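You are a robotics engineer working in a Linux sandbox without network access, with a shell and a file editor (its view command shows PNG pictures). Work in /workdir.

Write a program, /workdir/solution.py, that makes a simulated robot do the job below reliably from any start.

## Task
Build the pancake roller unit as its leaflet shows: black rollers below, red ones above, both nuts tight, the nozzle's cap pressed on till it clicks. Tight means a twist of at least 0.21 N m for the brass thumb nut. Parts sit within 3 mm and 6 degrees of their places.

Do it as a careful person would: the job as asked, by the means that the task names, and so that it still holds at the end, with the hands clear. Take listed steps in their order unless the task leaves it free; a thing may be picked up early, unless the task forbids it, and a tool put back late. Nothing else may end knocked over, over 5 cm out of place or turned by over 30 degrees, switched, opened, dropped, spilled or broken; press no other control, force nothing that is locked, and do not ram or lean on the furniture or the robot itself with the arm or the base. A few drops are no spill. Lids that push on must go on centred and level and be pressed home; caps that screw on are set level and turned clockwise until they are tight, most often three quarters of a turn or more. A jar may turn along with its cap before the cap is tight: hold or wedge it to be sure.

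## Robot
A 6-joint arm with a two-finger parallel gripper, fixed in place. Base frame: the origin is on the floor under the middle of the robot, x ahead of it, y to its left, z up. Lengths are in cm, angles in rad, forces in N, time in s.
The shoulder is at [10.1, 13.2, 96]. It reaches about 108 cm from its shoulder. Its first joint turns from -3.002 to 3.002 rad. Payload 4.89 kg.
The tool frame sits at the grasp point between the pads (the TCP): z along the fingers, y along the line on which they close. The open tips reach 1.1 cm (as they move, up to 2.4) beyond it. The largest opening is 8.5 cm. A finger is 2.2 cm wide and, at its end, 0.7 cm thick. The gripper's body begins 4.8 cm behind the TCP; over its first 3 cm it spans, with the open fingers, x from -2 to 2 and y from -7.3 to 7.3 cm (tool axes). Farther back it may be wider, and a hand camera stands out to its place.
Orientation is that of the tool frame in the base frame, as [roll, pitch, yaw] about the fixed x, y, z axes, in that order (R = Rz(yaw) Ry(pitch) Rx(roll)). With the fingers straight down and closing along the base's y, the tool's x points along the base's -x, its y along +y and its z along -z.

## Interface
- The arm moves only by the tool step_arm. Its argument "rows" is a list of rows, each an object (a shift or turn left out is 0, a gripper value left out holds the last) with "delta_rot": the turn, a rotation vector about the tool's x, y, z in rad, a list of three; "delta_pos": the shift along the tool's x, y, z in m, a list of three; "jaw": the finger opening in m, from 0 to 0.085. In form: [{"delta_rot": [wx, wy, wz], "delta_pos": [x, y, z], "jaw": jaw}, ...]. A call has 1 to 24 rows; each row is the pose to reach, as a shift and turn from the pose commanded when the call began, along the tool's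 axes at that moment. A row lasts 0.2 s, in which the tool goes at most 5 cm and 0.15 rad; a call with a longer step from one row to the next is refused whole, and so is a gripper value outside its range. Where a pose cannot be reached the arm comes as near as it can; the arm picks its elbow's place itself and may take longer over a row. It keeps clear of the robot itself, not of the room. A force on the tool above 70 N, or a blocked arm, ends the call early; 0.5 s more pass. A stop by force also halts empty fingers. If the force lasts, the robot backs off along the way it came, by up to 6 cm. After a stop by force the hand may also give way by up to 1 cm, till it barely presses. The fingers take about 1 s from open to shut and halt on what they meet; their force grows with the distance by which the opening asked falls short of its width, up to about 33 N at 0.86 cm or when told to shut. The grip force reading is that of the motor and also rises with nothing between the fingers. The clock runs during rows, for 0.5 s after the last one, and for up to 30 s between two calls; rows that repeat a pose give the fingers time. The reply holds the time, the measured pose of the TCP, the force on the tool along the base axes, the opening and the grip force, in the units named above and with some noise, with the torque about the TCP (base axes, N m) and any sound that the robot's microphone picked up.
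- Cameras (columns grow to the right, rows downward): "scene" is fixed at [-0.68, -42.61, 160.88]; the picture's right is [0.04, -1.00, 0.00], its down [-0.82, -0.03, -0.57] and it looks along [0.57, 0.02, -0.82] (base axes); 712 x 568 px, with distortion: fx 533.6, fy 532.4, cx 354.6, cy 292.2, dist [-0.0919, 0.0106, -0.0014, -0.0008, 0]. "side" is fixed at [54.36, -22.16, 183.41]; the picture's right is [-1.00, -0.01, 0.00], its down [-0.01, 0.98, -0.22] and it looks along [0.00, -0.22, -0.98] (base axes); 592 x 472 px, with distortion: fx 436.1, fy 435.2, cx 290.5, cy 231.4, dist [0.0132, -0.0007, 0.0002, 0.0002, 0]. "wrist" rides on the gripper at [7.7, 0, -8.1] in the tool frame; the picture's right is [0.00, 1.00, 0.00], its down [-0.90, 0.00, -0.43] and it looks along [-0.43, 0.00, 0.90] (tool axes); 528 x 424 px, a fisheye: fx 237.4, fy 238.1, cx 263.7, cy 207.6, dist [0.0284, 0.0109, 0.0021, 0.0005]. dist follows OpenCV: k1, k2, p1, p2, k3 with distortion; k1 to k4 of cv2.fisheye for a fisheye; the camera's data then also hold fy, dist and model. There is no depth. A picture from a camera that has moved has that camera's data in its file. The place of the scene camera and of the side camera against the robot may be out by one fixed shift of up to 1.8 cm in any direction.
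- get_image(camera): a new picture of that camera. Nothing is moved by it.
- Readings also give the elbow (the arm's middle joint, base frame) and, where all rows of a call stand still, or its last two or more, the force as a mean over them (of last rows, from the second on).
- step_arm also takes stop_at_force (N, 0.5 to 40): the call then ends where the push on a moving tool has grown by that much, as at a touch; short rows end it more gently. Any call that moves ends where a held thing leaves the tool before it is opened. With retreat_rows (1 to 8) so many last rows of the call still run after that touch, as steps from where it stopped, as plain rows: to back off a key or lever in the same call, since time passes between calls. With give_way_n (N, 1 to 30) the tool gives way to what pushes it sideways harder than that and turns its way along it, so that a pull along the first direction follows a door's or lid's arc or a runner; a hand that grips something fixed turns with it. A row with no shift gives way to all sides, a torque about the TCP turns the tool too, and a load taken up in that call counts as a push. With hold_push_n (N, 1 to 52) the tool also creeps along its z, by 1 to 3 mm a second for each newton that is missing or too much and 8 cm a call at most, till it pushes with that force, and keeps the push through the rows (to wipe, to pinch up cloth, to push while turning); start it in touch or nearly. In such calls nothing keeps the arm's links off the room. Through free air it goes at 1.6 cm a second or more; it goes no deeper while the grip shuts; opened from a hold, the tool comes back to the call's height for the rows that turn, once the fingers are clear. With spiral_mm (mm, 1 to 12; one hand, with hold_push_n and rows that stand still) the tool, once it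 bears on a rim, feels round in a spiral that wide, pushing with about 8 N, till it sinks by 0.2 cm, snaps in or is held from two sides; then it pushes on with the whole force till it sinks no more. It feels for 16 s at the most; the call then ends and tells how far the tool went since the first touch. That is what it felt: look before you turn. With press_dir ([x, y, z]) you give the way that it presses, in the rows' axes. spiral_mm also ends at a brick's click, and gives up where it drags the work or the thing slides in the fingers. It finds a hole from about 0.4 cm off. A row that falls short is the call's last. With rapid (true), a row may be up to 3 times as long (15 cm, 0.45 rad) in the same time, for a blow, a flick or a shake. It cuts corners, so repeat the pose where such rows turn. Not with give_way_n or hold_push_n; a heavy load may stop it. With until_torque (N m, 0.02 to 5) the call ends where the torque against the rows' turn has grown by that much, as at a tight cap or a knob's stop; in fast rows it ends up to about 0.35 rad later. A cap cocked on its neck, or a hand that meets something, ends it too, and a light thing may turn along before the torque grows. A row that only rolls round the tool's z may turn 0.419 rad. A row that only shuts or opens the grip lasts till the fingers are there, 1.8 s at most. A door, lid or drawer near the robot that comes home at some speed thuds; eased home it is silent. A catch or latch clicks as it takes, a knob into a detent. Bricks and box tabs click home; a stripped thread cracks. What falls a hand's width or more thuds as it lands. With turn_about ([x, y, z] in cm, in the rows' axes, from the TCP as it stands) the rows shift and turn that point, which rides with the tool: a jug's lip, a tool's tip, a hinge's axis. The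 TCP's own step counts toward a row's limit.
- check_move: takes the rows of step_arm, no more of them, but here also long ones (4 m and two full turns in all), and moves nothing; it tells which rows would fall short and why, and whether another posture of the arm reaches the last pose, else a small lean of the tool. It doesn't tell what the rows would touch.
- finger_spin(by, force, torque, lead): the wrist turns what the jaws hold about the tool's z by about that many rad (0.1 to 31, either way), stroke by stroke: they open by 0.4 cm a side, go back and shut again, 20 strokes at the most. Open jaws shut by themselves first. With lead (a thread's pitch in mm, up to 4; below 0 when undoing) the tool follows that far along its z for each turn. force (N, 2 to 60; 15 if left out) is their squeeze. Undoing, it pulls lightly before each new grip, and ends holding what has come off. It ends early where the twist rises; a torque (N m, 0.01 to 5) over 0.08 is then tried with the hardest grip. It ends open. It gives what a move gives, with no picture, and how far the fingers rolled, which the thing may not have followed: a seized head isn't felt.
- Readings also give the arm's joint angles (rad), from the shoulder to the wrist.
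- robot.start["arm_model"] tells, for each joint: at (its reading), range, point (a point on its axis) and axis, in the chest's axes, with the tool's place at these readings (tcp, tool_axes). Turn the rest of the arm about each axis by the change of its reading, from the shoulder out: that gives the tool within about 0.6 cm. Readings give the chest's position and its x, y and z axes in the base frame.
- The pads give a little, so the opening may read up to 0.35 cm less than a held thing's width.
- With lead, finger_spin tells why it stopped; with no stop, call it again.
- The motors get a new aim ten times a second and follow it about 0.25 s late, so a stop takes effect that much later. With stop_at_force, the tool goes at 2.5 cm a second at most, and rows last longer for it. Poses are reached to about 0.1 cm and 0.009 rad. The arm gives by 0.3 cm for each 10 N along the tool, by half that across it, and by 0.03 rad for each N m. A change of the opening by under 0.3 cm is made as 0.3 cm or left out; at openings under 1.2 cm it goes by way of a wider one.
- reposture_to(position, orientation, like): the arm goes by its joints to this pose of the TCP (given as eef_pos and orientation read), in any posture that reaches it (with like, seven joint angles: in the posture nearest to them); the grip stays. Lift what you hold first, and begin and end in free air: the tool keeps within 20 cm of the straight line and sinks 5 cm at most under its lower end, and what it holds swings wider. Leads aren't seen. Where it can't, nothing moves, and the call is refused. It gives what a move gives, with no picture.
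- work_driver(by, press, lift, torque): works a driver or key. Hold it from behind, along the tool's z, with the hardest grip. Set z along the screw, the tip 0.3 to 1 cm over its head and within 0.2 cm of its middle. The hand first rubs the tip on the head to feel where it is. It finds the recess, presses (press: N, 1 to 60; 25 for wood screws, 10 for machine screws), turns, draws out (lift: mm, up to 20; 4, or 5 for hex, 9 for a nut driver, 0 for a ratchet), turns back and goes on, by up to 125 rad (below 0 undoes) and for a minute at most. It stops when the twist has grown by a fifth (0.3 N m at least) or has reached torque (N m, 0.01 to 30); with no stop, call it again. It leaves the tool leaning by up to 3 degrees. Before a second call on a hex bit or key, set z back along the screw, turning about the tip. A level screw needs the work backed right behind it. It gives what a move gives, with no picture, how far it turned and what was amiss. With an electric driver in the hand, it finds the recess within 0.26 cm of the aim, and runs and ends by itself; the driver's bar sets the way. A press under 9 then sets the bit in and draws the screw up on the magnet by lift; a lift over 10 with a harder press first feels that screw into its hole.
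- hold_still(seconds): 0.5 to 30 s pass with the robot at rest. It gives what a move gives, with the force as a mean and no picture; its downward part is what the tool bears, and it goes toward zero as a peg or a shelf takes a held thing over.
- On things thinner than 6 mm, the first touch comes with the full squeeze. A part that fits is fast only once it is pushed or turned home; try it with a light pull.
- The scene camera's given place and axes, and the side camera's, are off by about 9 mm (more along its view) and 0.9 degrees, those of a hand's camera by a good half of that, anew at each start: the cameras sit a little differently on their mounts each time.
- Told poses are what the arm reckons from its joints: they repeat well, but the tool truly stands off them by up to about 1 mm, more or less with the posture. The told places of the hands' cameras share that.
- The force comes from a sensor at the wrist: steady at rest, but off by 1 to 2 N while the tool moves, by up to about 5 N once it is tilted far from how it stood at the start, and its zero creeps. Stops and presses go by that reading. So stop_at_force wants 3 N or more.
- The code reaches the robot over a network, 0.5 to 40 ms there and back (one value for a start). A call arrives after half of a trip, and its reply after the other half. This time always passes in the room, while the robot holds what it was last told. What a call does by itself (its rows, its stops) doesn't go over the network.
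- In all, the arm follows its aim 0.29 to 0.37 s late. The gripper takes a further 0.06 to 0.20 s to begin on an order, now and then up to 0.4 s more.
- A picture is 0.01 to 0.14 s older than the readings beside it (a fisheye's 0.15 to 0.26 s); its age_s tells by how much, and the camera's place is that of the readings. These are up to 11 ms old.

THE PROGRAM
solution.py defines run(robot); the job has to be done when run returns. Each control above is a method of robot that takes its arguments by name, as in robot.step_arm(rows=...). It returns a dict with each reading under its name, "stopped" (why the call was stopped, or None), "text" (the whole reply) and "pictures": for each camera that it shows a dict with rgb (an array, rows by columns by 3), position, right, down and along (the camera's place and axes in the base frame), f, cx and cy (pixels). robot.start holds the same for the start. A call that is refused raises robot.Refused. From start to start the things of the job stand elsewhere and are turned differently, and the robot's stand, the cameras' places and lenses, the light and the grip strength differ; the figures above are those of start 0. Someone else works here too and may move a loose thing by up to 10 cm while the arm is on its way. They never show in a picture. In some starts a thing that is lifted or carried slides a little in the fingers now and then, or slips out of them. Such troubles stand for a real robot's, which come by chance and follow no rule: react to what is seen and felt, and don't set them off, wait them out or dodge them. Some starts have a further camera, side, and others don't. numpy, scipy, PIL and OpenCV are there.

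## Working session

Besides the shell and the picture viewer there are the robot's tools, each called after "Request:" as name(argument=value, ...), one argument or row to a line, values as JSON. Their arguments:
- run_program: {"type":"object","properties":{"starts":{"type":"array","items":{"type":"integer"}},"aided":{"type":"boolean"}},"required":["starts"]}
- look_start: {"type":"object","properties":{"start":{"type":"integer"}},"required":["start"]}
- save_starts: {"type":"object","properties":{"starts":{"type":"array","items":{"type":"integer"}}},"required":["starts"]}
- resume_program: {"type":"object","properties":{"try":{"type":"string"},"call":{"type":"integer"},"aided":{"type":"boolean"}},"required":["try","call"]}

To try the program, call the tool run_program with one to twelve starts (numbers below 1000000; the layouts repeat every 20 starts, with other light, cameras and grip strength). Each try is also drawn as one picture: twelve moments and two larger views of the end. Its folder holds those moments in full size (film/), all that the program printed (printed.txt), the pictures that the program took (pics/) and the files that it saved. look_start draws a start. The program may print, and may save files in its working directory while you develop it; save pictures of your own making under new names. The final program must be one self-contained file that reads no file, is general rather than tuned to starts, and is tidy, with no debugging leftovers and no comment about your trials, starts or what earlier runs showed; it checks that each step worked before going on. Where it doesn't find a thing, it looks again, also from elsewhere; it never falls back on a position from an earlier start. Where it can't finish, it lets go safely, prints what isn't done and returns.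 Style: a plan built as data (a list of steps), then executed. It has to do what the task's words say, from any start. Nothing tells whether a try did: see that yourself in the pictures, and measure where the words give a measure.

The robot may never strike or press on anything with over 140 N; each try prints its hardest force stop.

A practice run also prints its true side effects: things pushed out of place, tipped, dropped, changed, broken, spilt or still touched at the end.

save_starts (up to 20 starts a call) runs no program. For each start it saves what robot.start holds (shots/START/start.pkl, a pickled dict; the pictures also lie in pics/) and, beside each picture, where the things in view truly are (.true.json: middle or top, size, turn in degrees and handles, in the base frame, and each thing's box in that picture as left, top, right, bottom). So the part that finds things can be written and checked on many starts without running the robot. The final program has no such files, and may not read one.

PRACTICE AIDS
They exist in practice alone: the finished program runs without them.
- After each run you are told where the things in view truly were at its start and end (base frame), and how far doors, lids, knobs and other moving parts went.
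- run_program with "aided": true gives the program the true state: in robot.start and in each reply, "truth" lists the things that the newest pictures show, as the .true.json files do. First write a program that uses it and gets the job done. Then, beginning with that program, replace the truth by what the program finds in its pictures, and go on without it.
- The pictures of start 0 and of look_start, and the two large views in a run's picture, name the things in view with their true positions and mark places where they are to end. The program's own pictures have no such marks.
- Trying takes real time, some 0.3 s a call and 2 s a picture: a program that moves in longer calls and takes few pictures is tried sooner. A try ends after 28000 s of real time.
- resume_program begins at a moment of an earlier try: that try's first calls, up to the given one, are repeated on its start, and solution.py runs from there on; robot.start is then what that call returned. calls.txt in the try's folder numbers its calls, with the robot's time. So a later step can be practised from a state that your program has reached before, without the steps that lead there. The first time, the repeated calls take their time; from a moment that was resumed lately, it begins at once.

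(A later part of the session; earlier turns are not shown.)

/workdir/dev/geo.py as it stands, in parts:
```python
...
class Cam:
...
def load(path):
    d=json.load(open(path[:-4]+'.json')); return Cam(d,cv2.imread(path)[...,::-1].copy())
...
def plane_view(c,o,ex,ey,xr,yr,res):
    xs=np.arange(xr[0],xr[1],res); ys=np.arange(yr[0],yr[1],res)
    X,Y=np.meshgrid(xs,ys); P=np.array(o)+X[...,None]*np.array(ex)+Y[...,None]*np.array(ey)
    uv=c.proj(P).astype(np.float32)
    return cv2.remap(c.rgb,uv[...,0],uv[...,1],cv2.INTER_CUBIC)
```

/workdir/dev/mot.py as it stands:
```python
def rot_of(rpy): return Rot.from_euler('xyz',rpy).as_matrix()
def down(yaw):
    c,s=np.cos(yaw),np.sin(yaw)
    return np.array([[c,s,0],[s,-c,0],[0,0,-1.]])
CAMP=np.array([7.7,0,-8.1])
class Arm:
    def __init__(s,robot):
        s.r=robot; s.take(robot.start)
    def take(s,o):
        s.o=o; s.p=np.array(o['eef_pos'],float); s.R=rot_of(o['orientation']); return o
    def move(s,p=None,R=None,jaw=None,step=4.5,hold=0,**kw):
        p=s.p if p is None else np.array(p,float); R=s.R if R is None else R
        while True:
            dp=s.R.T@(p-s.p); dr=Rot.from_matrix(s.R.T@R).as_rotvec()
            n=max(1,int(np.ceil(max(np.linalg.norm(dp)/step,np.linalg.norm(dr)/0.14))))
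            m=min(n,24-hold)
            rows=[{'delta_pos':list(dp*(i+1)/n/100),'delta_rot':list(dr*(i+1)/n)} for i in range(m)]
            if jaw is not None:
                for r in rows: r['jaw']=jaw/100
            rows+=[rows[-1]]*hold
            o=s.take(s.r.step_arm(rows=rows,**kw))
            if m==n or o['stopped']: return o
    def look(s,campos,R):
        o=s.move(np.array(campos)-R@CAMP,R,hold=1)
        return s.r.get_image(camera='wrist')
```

View /tmp/a.png

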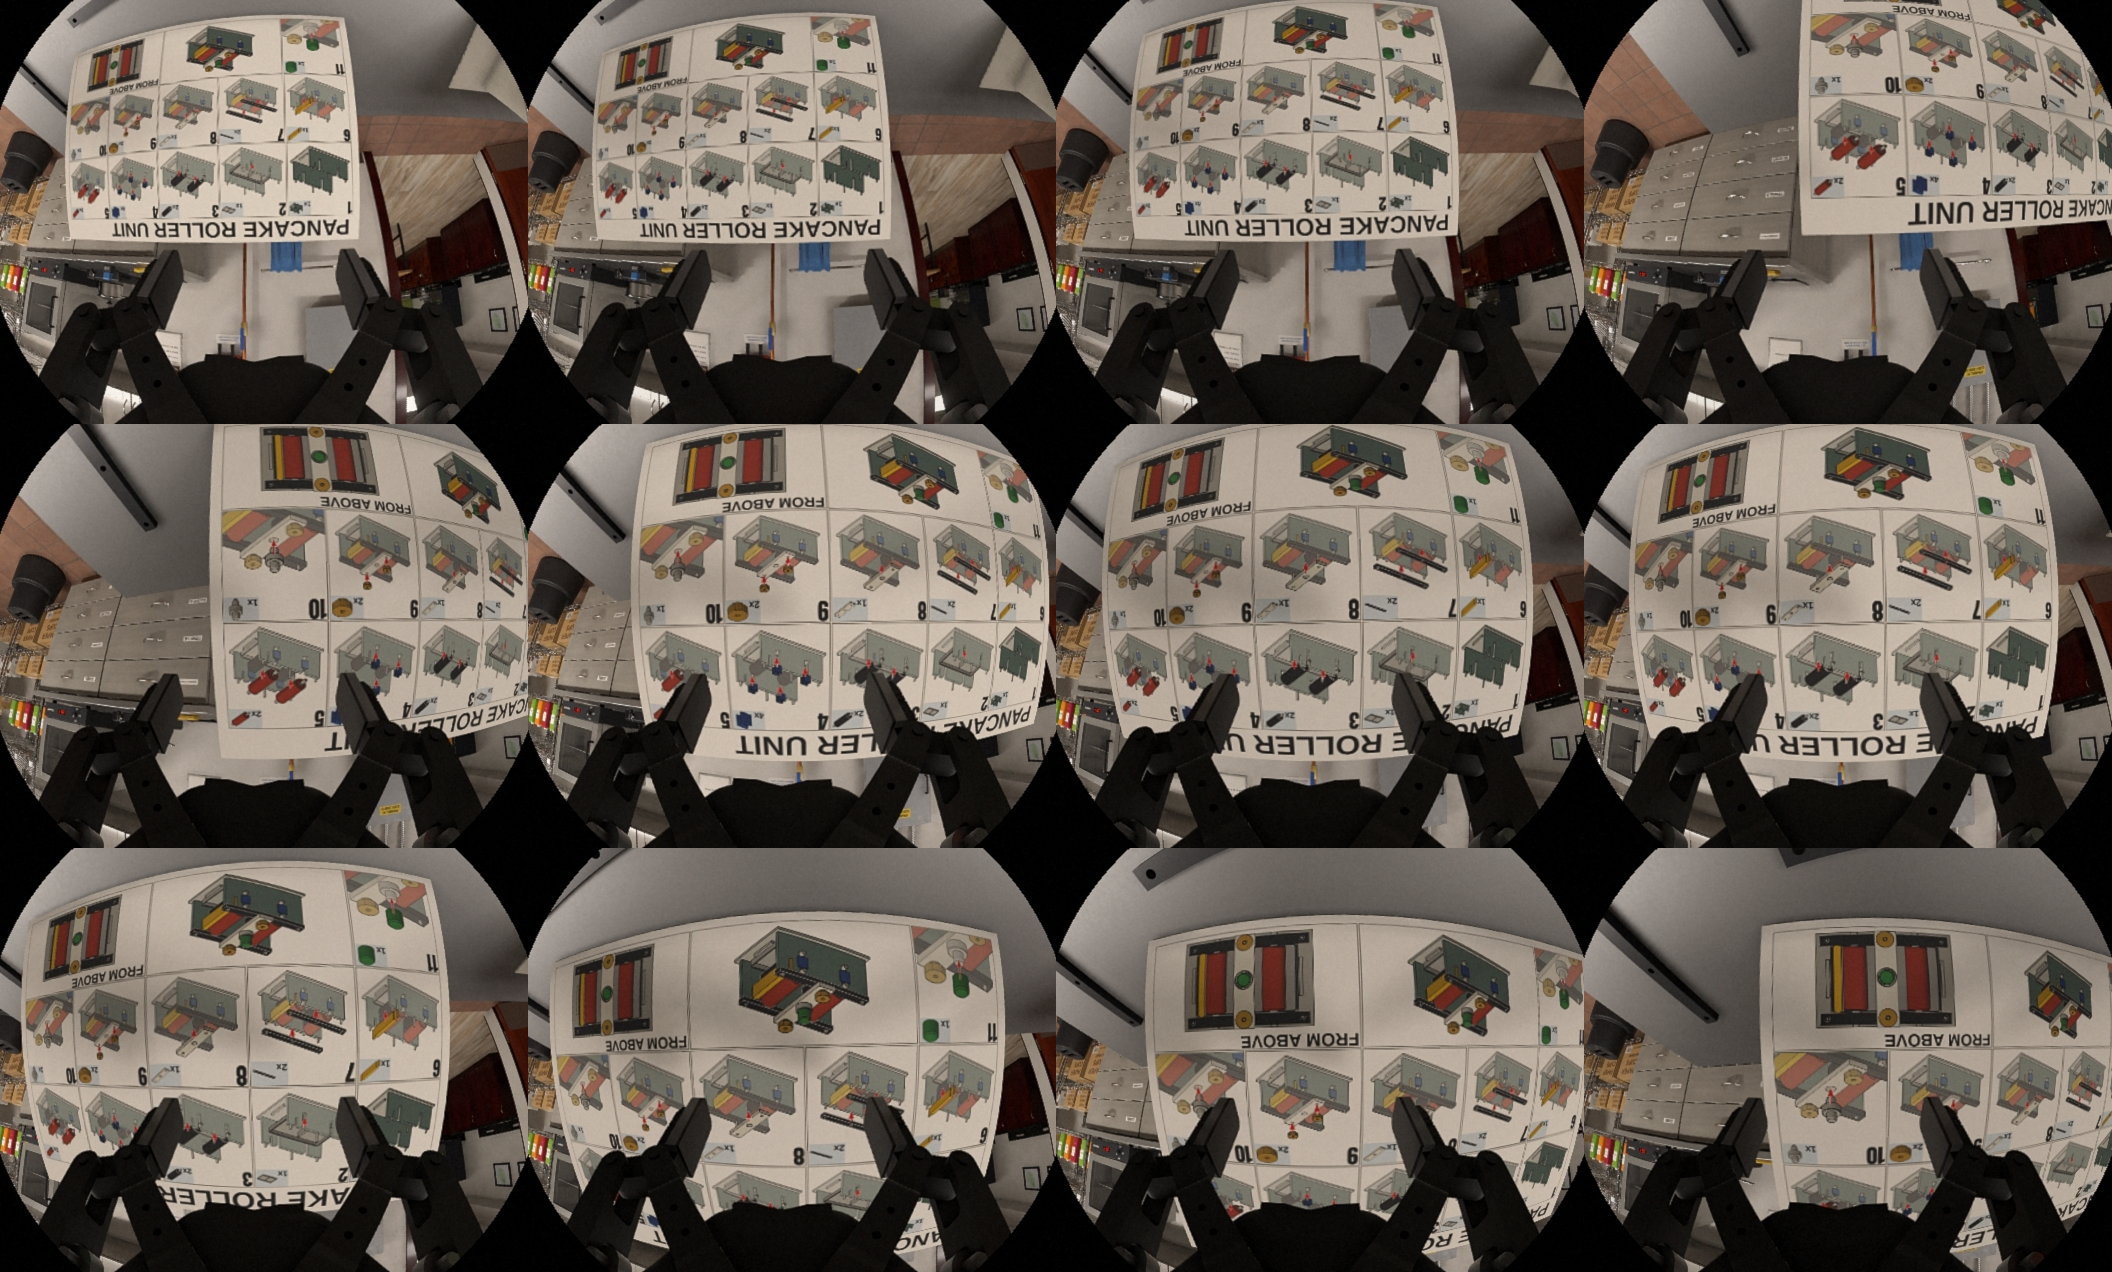

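```bash
cd /workdir/dev; cat > v1.py <<'E'
from geo import *
import glob
fs=sorted(glob.glob('../runs/002_start0/pics/*wrist.png'))[1:13]
ims=[load(f).rgb for f in fs]
def c(i,x0,y0,x1,y1,k=4): return cv2.resize(ims[i][y0:y1,x0:x1][::-1,::-1],None,fx=k,fy=k,interpolation=cv2.INTER_CUBIC)
a=c(7,100,0,500,310,4); b=c(4,200,0,450,310,4)
cv2.imwrite('/tmp/a.png',a[...,::-1])
a=c(9,140,60,480,210,4);b=c(11,170,60,510,210,4);d=c(4,200,70,528,310,4)
cv2.imwrite('/tmp/b.png',np.vstack([a,b])[...,::-1]);cv2.imwrite('/tmp/c.png',d[...,::-1])
E
python3 v1.py
```

```text
(no output)
```

View /tmp/a.png

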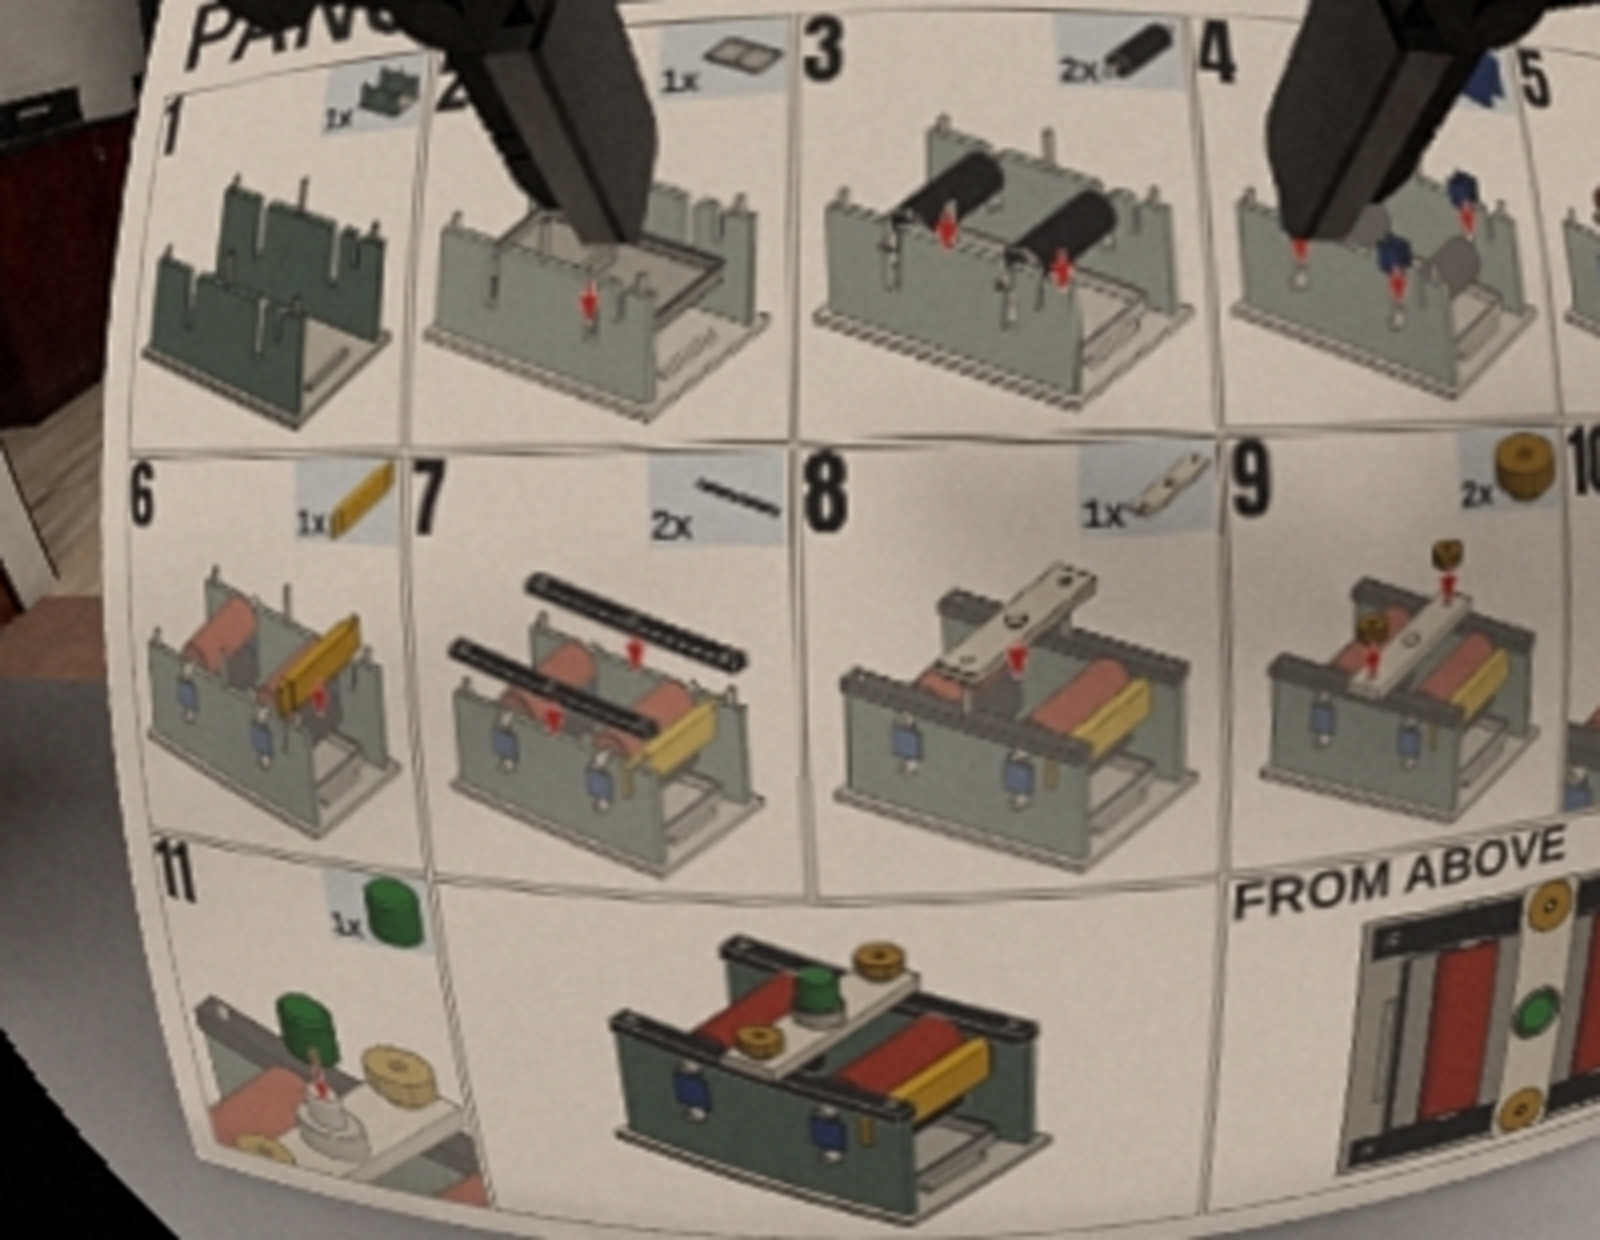

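View /tmp/b.png

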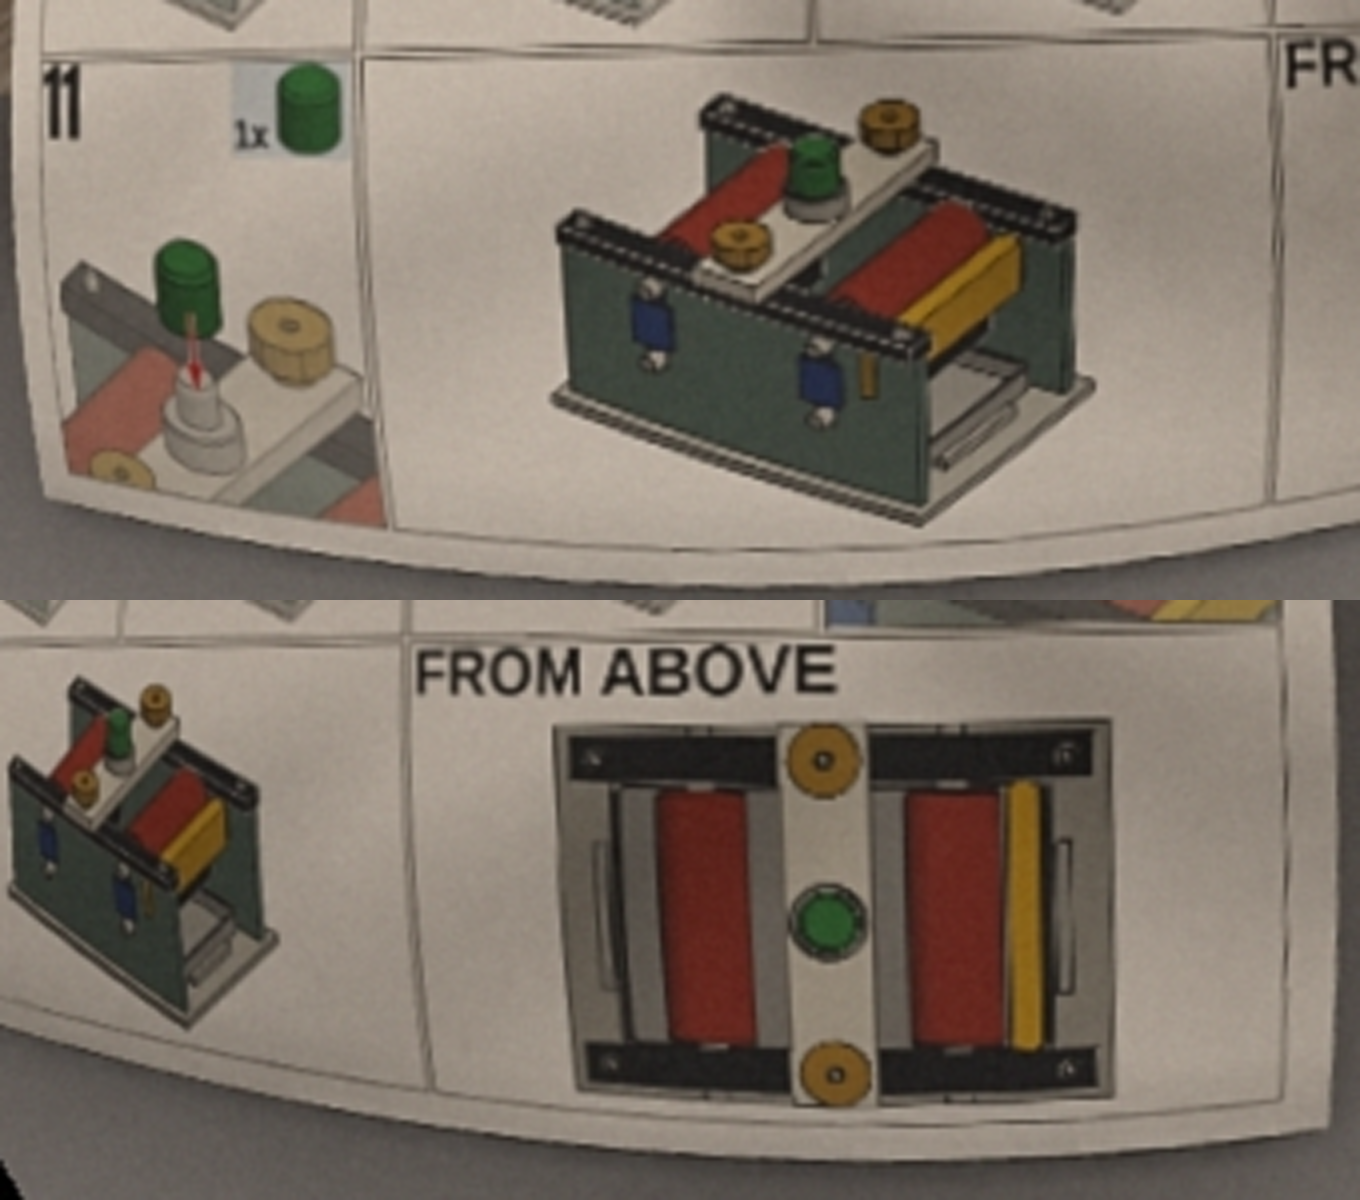

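View /tmp/c.png

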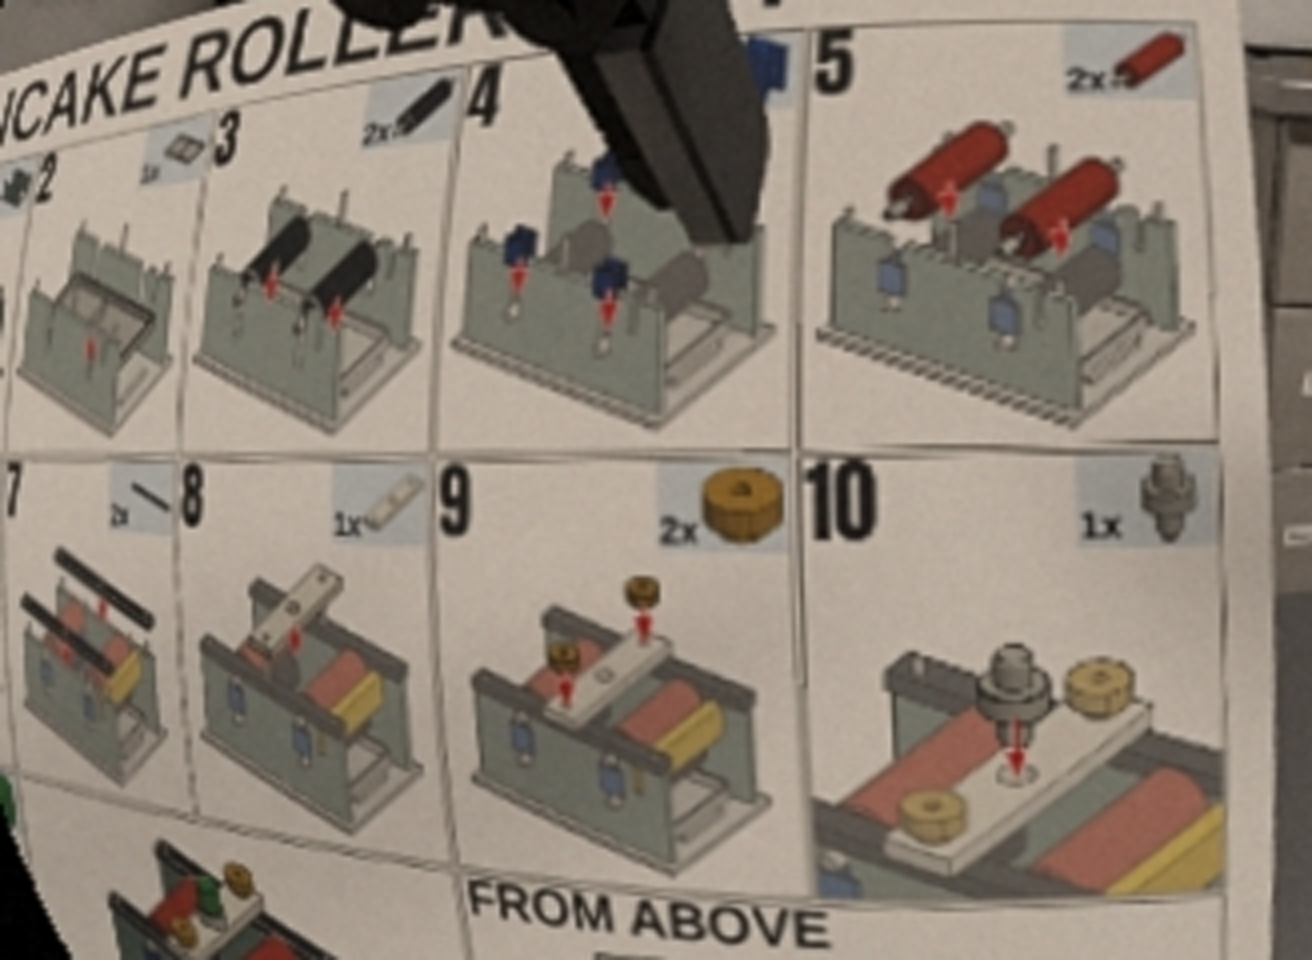

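```bash
cd /workdir/dev; cat > e2.py <<'E'
def run(robot):
    a=Arm(robot)
    F=np.array([64.7,-44.9,0]); ex=np.array([np.cos(np.radians(-135)),np.sin(np.radians(-135)),0]); ey=np.cross([0,0,1],ex)
    log=[]
    def shot(tag,cam,yaw,tilt=0):
        R=down(np.radians(yaw))@Rot.from_rotvec([0,-tilt,0]).as_matrix()
        o=a.look(cam,R); c=o['pictures']['wrist']
        log.append((tag,c,{k:v for k,v in a.o.items() if k!='pictures'}))
        print(tag,np.round(a.p-(np.array(cam)-R@CAMP),2),np.round(Rot.from_matrix(R.T@a.R).as_rotvec(),4),a.o['joint angles'][-1],[t['name'] for t in o['truth']][-3:])
    a.move([60,-35,105],down(np.radians(135)))
    for yaw in (135,):
        for v in (-6,6):
            for u in (-9,0,9):
                shot('frame',F+ex*u+ey*v+[0,0,99],yaw)
    for u in (6,-6): shot('frame',F+ex*u-ey*16+[0,0,98],135,0.3)
    a.move(a.p+[0,0,5])
    for yaw,u in ((225,16),(225,9),(225,0),(225,-6)):
        for v in (-6,6): shot('frame',F+ex*u+ey*v+[0,0,99],yaw)
    def around(tag,xy,yaws,h,offs=(0,7)):
        for yaw in yaws:
            d=np.array([np.cos(np.radians(yaw)),np.sin(np.radians(yaw)),0])
            a.move([a.p[0],a.p[1],max(a.p[2],93)])
            a.move([xy[0],xy[1],93],down(np.radians(yaw)))
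            for k in offs: shot(tag,np.array([xy[0],xy[1],h])+d*k,yaw)
    around('spacer',(28,-62.9),(224,134),89,(0,5,10))
    around('wiper',(35.8,-56.4),(100,190),89,(0,5,10))
    around('nozzle',(44.8,-63.2),(190,),90,(0,5,10))
    around('bridge',(40.2,-71.6),(246,),87,(0,5,10))
    around('keeper',(61.8,-78.9),(229,),87,(0,5,10))
    around('nut',(61.5,-24.4),(135,),88,(0,5,10))
    around('pan',(77.5,-13.5),(158,248),90,(0,5,10))
    around('roller',(84.6,-32.1),(135,225),92,(0,5,10))
    a.move(a.p+[0,0,10])
    pickle.dump(log,open('log.pkl','wb'))
E
cat geo.py mot.py e2.py > ../solution.py
```

```text
(no output)
```

Request:
run_program(
  starts=[0],
  aided=true,
)

```text
start 0: the program ran to its end; ended at 131 s after 131 calls; force stops 0; side effects: none; picture: runs/003_start0/film.png
truly, at the start (base frame, cm): roller frame middle [64.7, -44.9, 80.6], turned -135.0 degrees; crumb pan middle [77.5, -13.5, 74.9], turned -112.0 degrees; black roller middle [93.3, -23.3, 76.5], turned -135.0 degrees; black roller middle [84.6, -32.1, 76.5], turned -135.0 degrees; red roller middle [80.2, -36.5, 76.5], turned -135.0 degrees; red roller middle [89.0, -27.7, 76.5], turned -135.0 degrees; blue spacer middle [58.9, -32.2, 75.6], turned -80.0 degrees; blue spacer middle [59.7, -62.3, 75.6], turned -27.0 degrees; blue spacer middle [28.0, -62.9, 75.6], turned 134.0 degrees; blue spacer middle [50.3, -53.0, 75.6], turned 96.0 degrees; yellow wiper middle [35.8, -56.4, 75.3], turned 100.0 degrees; keeper bar middle [76.1, -55.9, 74.5], turned -130.0 degrees; keeper bar middle [61.8, -78.9, 74.5], turned -41.0 degrees; white bridge middle [40.2, -71.6, 74.5], turned 66.0 degrees; batter nozzle middle [44.8, -63.2, 76.4], turned 53.0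 degrees; brass thumb nut middle [61.5, -24.4, 74.8], turned 32.0 degrees
truly, at the end (base frame, cm): roller frame middle [64.7, -44.9, 80.6], turned -135.0 degrees; crumb pan middle [77.5, -13.5, 74.9], turned -112.0 degrees; black roller middle [93.3, -23.3, 76.5], turned -135.0 degrees; black roller middle [84.6, -32.1, 76.5], turned -135.0 degrees; red roller middle [80.2, -36.5, 76.5], turned -135.0 degrees; red roller middle [89.0, -27.7, 76.5], turned -135.0 degrees; blue spacer middle [58.9, -32.2, 75.6], turned -80.0 degrees; blue spacer middle [59.7, -62.3, 75.6], turned -27.0 degrees; blue spacer middle [28.0, -62.9, 75.6], turned 134.0 degrees; blue spacer middle [50.3, -53.0, 75.6], turned 96.0 degrees; yellow wiper middle [35.8, -56.4, 75.3], turned 100.0 degrees; keeper bar middle [76.1, -55.9, 74.5], turned -130.0 degrees; keeper bar middle [61.8, -78.9, 74.5], turned -41.0 degrees; white bridge middle [40.2, -71.6, 74.5], turned 66.0 degrees; batter nozzle middle [44.8, -63.2, 76.4], turned 53.0 degrees; brass thumb nut middle [61.5, -24.4, 74.8], turned 32.0 degrees
.347 ['white bridge', 'batter nozzle', 'brass thumb nut']
nozzle [-0.04 -0.04  0.  ] [-0.0006 -0.      0.0019] -1.407 ['white bridge', 'batter nozzle', 'brass thumb nut']
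bridge [ 0.04  0.02 -0.05] [ 0.0016 -0.002   0.0023] -2.377 ['white bridge', 'batter nozzle', 'brass thumb nut']
bridge [-0.04 -0.07 -0.02] [ 0.0016 -0.002   0.0023] -2.424 ['white bridge', 'batter nozzle', 'brass thumb nut']
bridge [-0.02  0.05  0.06] [-0.0036  0.007   0.0023] -2.463 ['white bridge', 'batter nozzle', 'brass thumb nut']
keeper [-9.7  -2.34  9.83] [ 0.0068  0.0047 -0.0834] -2.061 ['white bridge', 'batter nozzle', 'brass thumb nut']
keeper [-5.89  1.48  8.96] [ 0.0136 -0.0005 -0.0754] -2.049 ['white bridge', 'batter nozzle', 'brass thumb nut']
keeper [-2.5   5.05  8.47] [ 0.0177  0.0024 -0.0684] -2.04 ['white bridge', 'batter nozzle', 'brass thumb nut']
nut [ 0.03  0.04 -0.11] [-0.0016  0.004   0.0002] 0.133 ['white bridge', 'batter nozzle', 'brass thumb nut']
nut [ 0.01 -0.04 -0.03] [-0.0016  0.002   0.0002] 0.141 ['white bridge', 'batter nozzle', 'brass thumb nut']
nut [-0.04  0.02  0.06] [ 0.0036 -0.003   0.0002] 0.157 ['white bridge', 'batter nozzle', 'brass thumb nut']
pan [-0.01 -0.11  0.  ] [ 0.0036 -0.001  -0.0004] 0.01 ['white bridge', 'batter nozzle', 'brass thumb nut']
pan [-0.    0.04  0.06] [-0.0056 -0.005  -0.0004] 0.01 ['white bridge', 'batter nozzle', 'brass thumb nut']
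pan [ 0.06 -0.03  0.  ] [-0.0004  0.002  -0.0004] 0.012 ['white bridge', 'batter nozzle', 'brass thumb nut']
pan [ 0.1  -0.04 -0.02] [-0.0006  0.002   0.0012] -1.45 ['white bridge', 'batter nozzle', 'brass thumb nut']
pan [-0.    0.06  0.03] [-0.0006  0.002   0.0012] -1.517 ['white bridge', 'batter nozzle', 'brass thumb nut']
pan [-0.02  0.   -0.06] [ 0.0066 -0.002   0.0022] -1.59 ['white bridge', 'batter nozzle', 'brass thumb nut']
roller [-0.12  0.    0.  ] [ 0.0016 -0.007  -0.0038] 0.216 ['white bridge', 'batter nozzle', 'brass thumb nut']
roller [0.19 0.02 0.11] [-0.0016  0.004   0.0052] 0.237 ['white bridge', 'batter nozzle', 'brass thumb nut']
roller [-0.05 -0.06 -0.02] [ 0.0036 -0.002  -0.0038] 0.243 ['white bridge', 'batter nozzle', 'brass thumb nut']
roller [-0.03  0.08  0.05] [ 0.0016 -0.005  -0.0022] -1.248 ['white bridge', 'batter nozzle', 'brass thumb nut']
roller [ 0.03 -0.07  0.05] [-0.0036 -0.002  -0.0022] -1.304 ['white bridge', 'batter nozzle', 'brass thumb nut']
roller [-0.02  0.03 -0.02] [ 0.0016  0.007  -0.0022] -1.358 ['white bridge', 'batter nozzle', 'brass thumb nut']
```

```bash
cd /workdir/dev; cat > v2.py <<'E'
from geo import *
import glob
L=pickle.load(open('../runs/003_start0/log.pkl','rb'))
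C=[Cam(c) for t,c,o in L]
if __name__=='__main__':
    print([(i,l[0]) for i,l in enumerate(L)])
    ims=[cv2.resize(C[i].rgb[0:300,60:468],None,fx=2,fy=2,interpolation=cv2.INTER_CUBIC) for i in (1,4,6,7,8,12)]
    cv2.imwrite('/tmp/a.png',np.vstack([np.hstack(ims[i*2:i*2+2]) for i in range(3)])[...,::-1])
    for s in range(20):
        th={}
        for f in glob.glob(f'../shots/{s}/pics/*.true.json'):
            for t in json.load(open(f))['things']: th[(t['name'],tuple(t['centre']))]=t
        print(s,[(k[0],k[1][:2],th[k]['yaw'],round(np.hypot(k[1][0]-6,k[1][1]),1)) for k in th if np.hypot(k[1][0]-6,k[1][1])>88])
E
python3 v2.py | sed 's/np.float64//g'
```

```text
[(0, 'frame'), (1, 'frame'), (2, 'frame'), (3, 'frame'), (4, 'frame'), (5, 'frame'), (6, 'frame'), (7, 'frame'), (8, 'frame'), (9, 'frame'), (10, 'frame'), (11, 'frame'), (12, 'frame'), (13, 'frame'), (14, 'frame'), (15, 'frame'), (16, 'spacer'), (17, 'spacer'), (18, 'spacer'), (19, 'spacer'), (20, 'spacer'), (21, 'spacer'), (22, 'wiper'), (23, 'wiper'), (24, 'wiper'), (25, 'wiper'), (26, 'wiper'), (27, 'wiper'), (28, 'nozzle'), (29, 'nozzle'), (30, 'nozzle'), (31, 'bridge'), (32, 'bridge'), (33, 'bridge'), (34, 'keeper'), (35, 'keeper'), (36, 'keeper'), (37, 'nut'), (38, 'nut'), (39, 'nut'), (40, 'pan'), (41, 'pan'), (42, 'pan'), (43, 'pan'), (44, 'pan'), (45, 'pan'), (46, 'roller'), (47, 'roller'), (48, 'roller'), (49, 'roller'), (50, 'roller'), (51, 'roller')]
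0 [('black roller', (93.3, -23.3), -135.0, (90.4)), ('keeper bar', (76.1, -55.9), -130.0, (89.7)), ('keeper bar', (61.8, -78.9), -41.0, (96.6))]
1 []
2 [('black roller', (95.5, -18.8), -116.0, (91.5)), ('black roller', (90.0, -29.9), -116.0, (89.2)), ('red roller', (87.3, -35.5), -116.0, (88.7)), ('red roller', (92.8, -24.3), -116.0, (90.1)), ('keeper bar', (60.9, -71.6), 68.0, (90.2)), ('batter nozzle', (77.0, -57.4), -112.0, (91.3)), ('brass thumb nut', (81.1, -48.6), 76.0, (89.5))]
3 [('black roller', (91.9, -21.7), -136.0, (88.6)), ('white bridge', (62.8, -80.8), -62.0, (98.8))]
4 [('black roller', (96.6, -18.8), -133.0, (92.5)), ('red roller', (92.4, -23.4), -133.0, (89.5)), ('keeper bar', (58.5, -78.6), 132.0, (94.5))]
5 [('black roller', (95.7, -17.7), -127.0, (91.4)), ('red roller', (92.0, -22.7), -127.0, (88.9))]
6 [('black roller', (98.0, -21.8), -131.0, (94.5)), ('black roller', (89.9, -31.2), -131.0, (89.5)), ('red roller', (94.0, -26.5), -131.0, (91.9)), ('keeper bar', (69.2, -78.7), -54.0, (100.9)), ('batter nozzle', (79.9, -48.2), -89.0, (88.2))]
7 []
8 [('black roller', (97.5, -21.7), -145.0, (94.0)), ('red roller', (92.4, -25.3), -145.0, (90.0))]
9 [('black roller', (100.5, -22.0), -146.0, (97.0)), ('black roller', (90.1, -28.8), -146.0, (88.9)), ('red roller', (95.3, -25.4), -146.0, (92.8)), ('keeper bar', (60.0, -70.7), -137.0, (89.0))]
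10 [('black roller', (93.3, -34.8), -139.0, (94.0)), ('black roller', (83.9, -42.9), -139.0, (88.9)), ('red roller', (88.6, -38.8), -139.0, (91.3)), ('keeper bar', (58.6, -75.4), -133.0, (91.9))]
11 []
12 [('black roller', (97.2, -21.0), -128.0, (93.6)), ('black roller', (89.6, -30.8), -128.0, (89.1)), ('red roller', (93.4, -25.9), -128.0, (91.2)), ('keeper bar', (61.7, -70.6), -129.0, (89.9))]
13 [('black roller', (90.3, -30.0), -150.0, (89.5)), ('keeper bar', (54.8, -84.1), 88.0, (97.2))]
14 [('blue spacer', (51.6, -76.0), -128.0, (88.6))]
15 []
16 []
17 []
18 []
19 [('black roller', (102.5, -22.1), -142.0, (99.0)), ('black roller', (92.8, -29.8), -142.0, (91.8)), ('red roller', (87.9, -33.6), -142.0, (88.5)), ('red roller', (97.6, -25.9), -142.0, (95.2)), ('keeper bar', (69.7, -83.8), -77.0, (105.3))]
```

View /tmp/a.png

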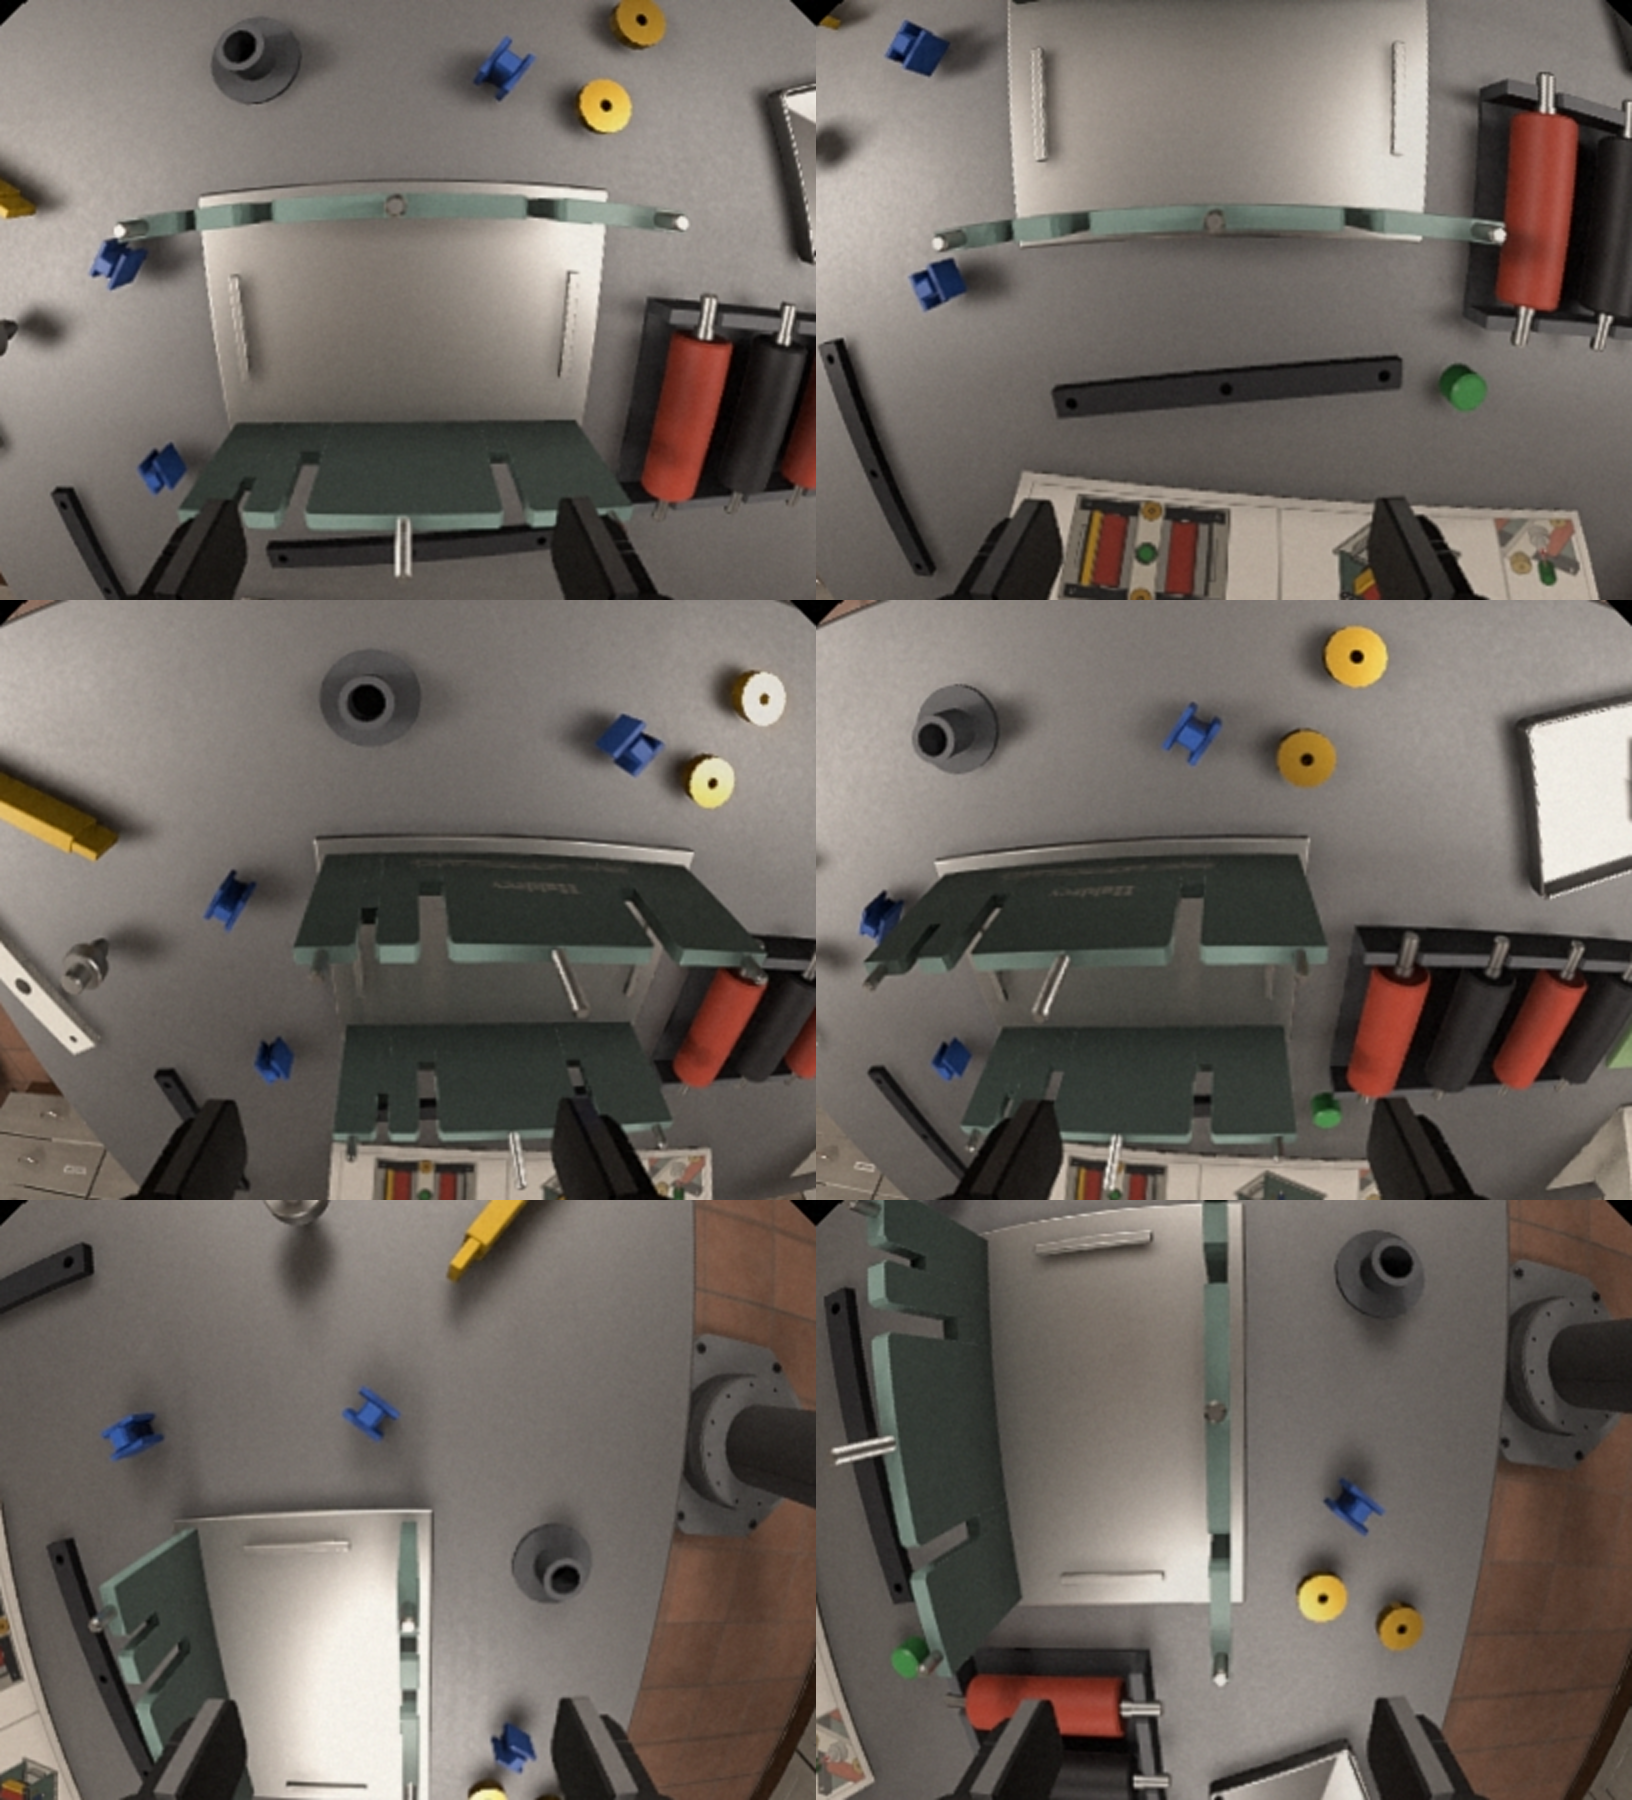

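```bash
cd /workdir/dev; cat > v3.py <<'E'
from v2 import *
def crop(i,P,half,out=400):
    c=C[i]; P=np.array(P,float); d=P-c.p; dist=np.linalg.norm(d); d/=dist
    ex=np.cross(c.R[:,1],d); ex/=np.linalg.norm(ex); ey=np.cross(d,ex)
    return plane_view(c,P,ex,ey,(-half,half-1e-6),(-half,half-1e-6),2*half/out)
if __name__=='__main__':
    r1=[crop(i,(28,-62.9,75.6),2.5) for i in (16,17,18,19)]
    r2=[crop(21,(28,-62.9,75.6),2.5)]+[crop(i,(44.8,-63.2,76.4),3.5) for i in (28,30,24)]
    r3=[crop(i,(61.5,-24.4,74.8),2.5) for i in (37,39)]+[crop(i,(44.8,-63.2,76.4),3.5) for i in (25,33)]
    r4=[crop(i,(35.8,-56.4,75.3),8) for i in (22,24,25,27)]
    cv2.imwrite('/tmp/a.png',np.vstack([np.hstack(r) for r in (r1,r2,r3,r4)])[...,::-1])
    r1=[crop(i,(77.5,-13.5,74.9),11,500) for i in (40,42,45)]
    r2=[crop(i,(84.6,-32.1,76.5),12,500) for i in (46,49,51)]
    r3=[crop(i,(40.2,-71.6,74.5),9,500) for i in (31,33)]+[crop(4,(76.1,-55.9,74.5),12,500)]
    cv2.imwrite('/tmp/b.png',np.vstack([np.hstack(r) for r in (r1,r2,r3)])[...,::-1])
E
python3 v3.py
```

```text
(no output)
```

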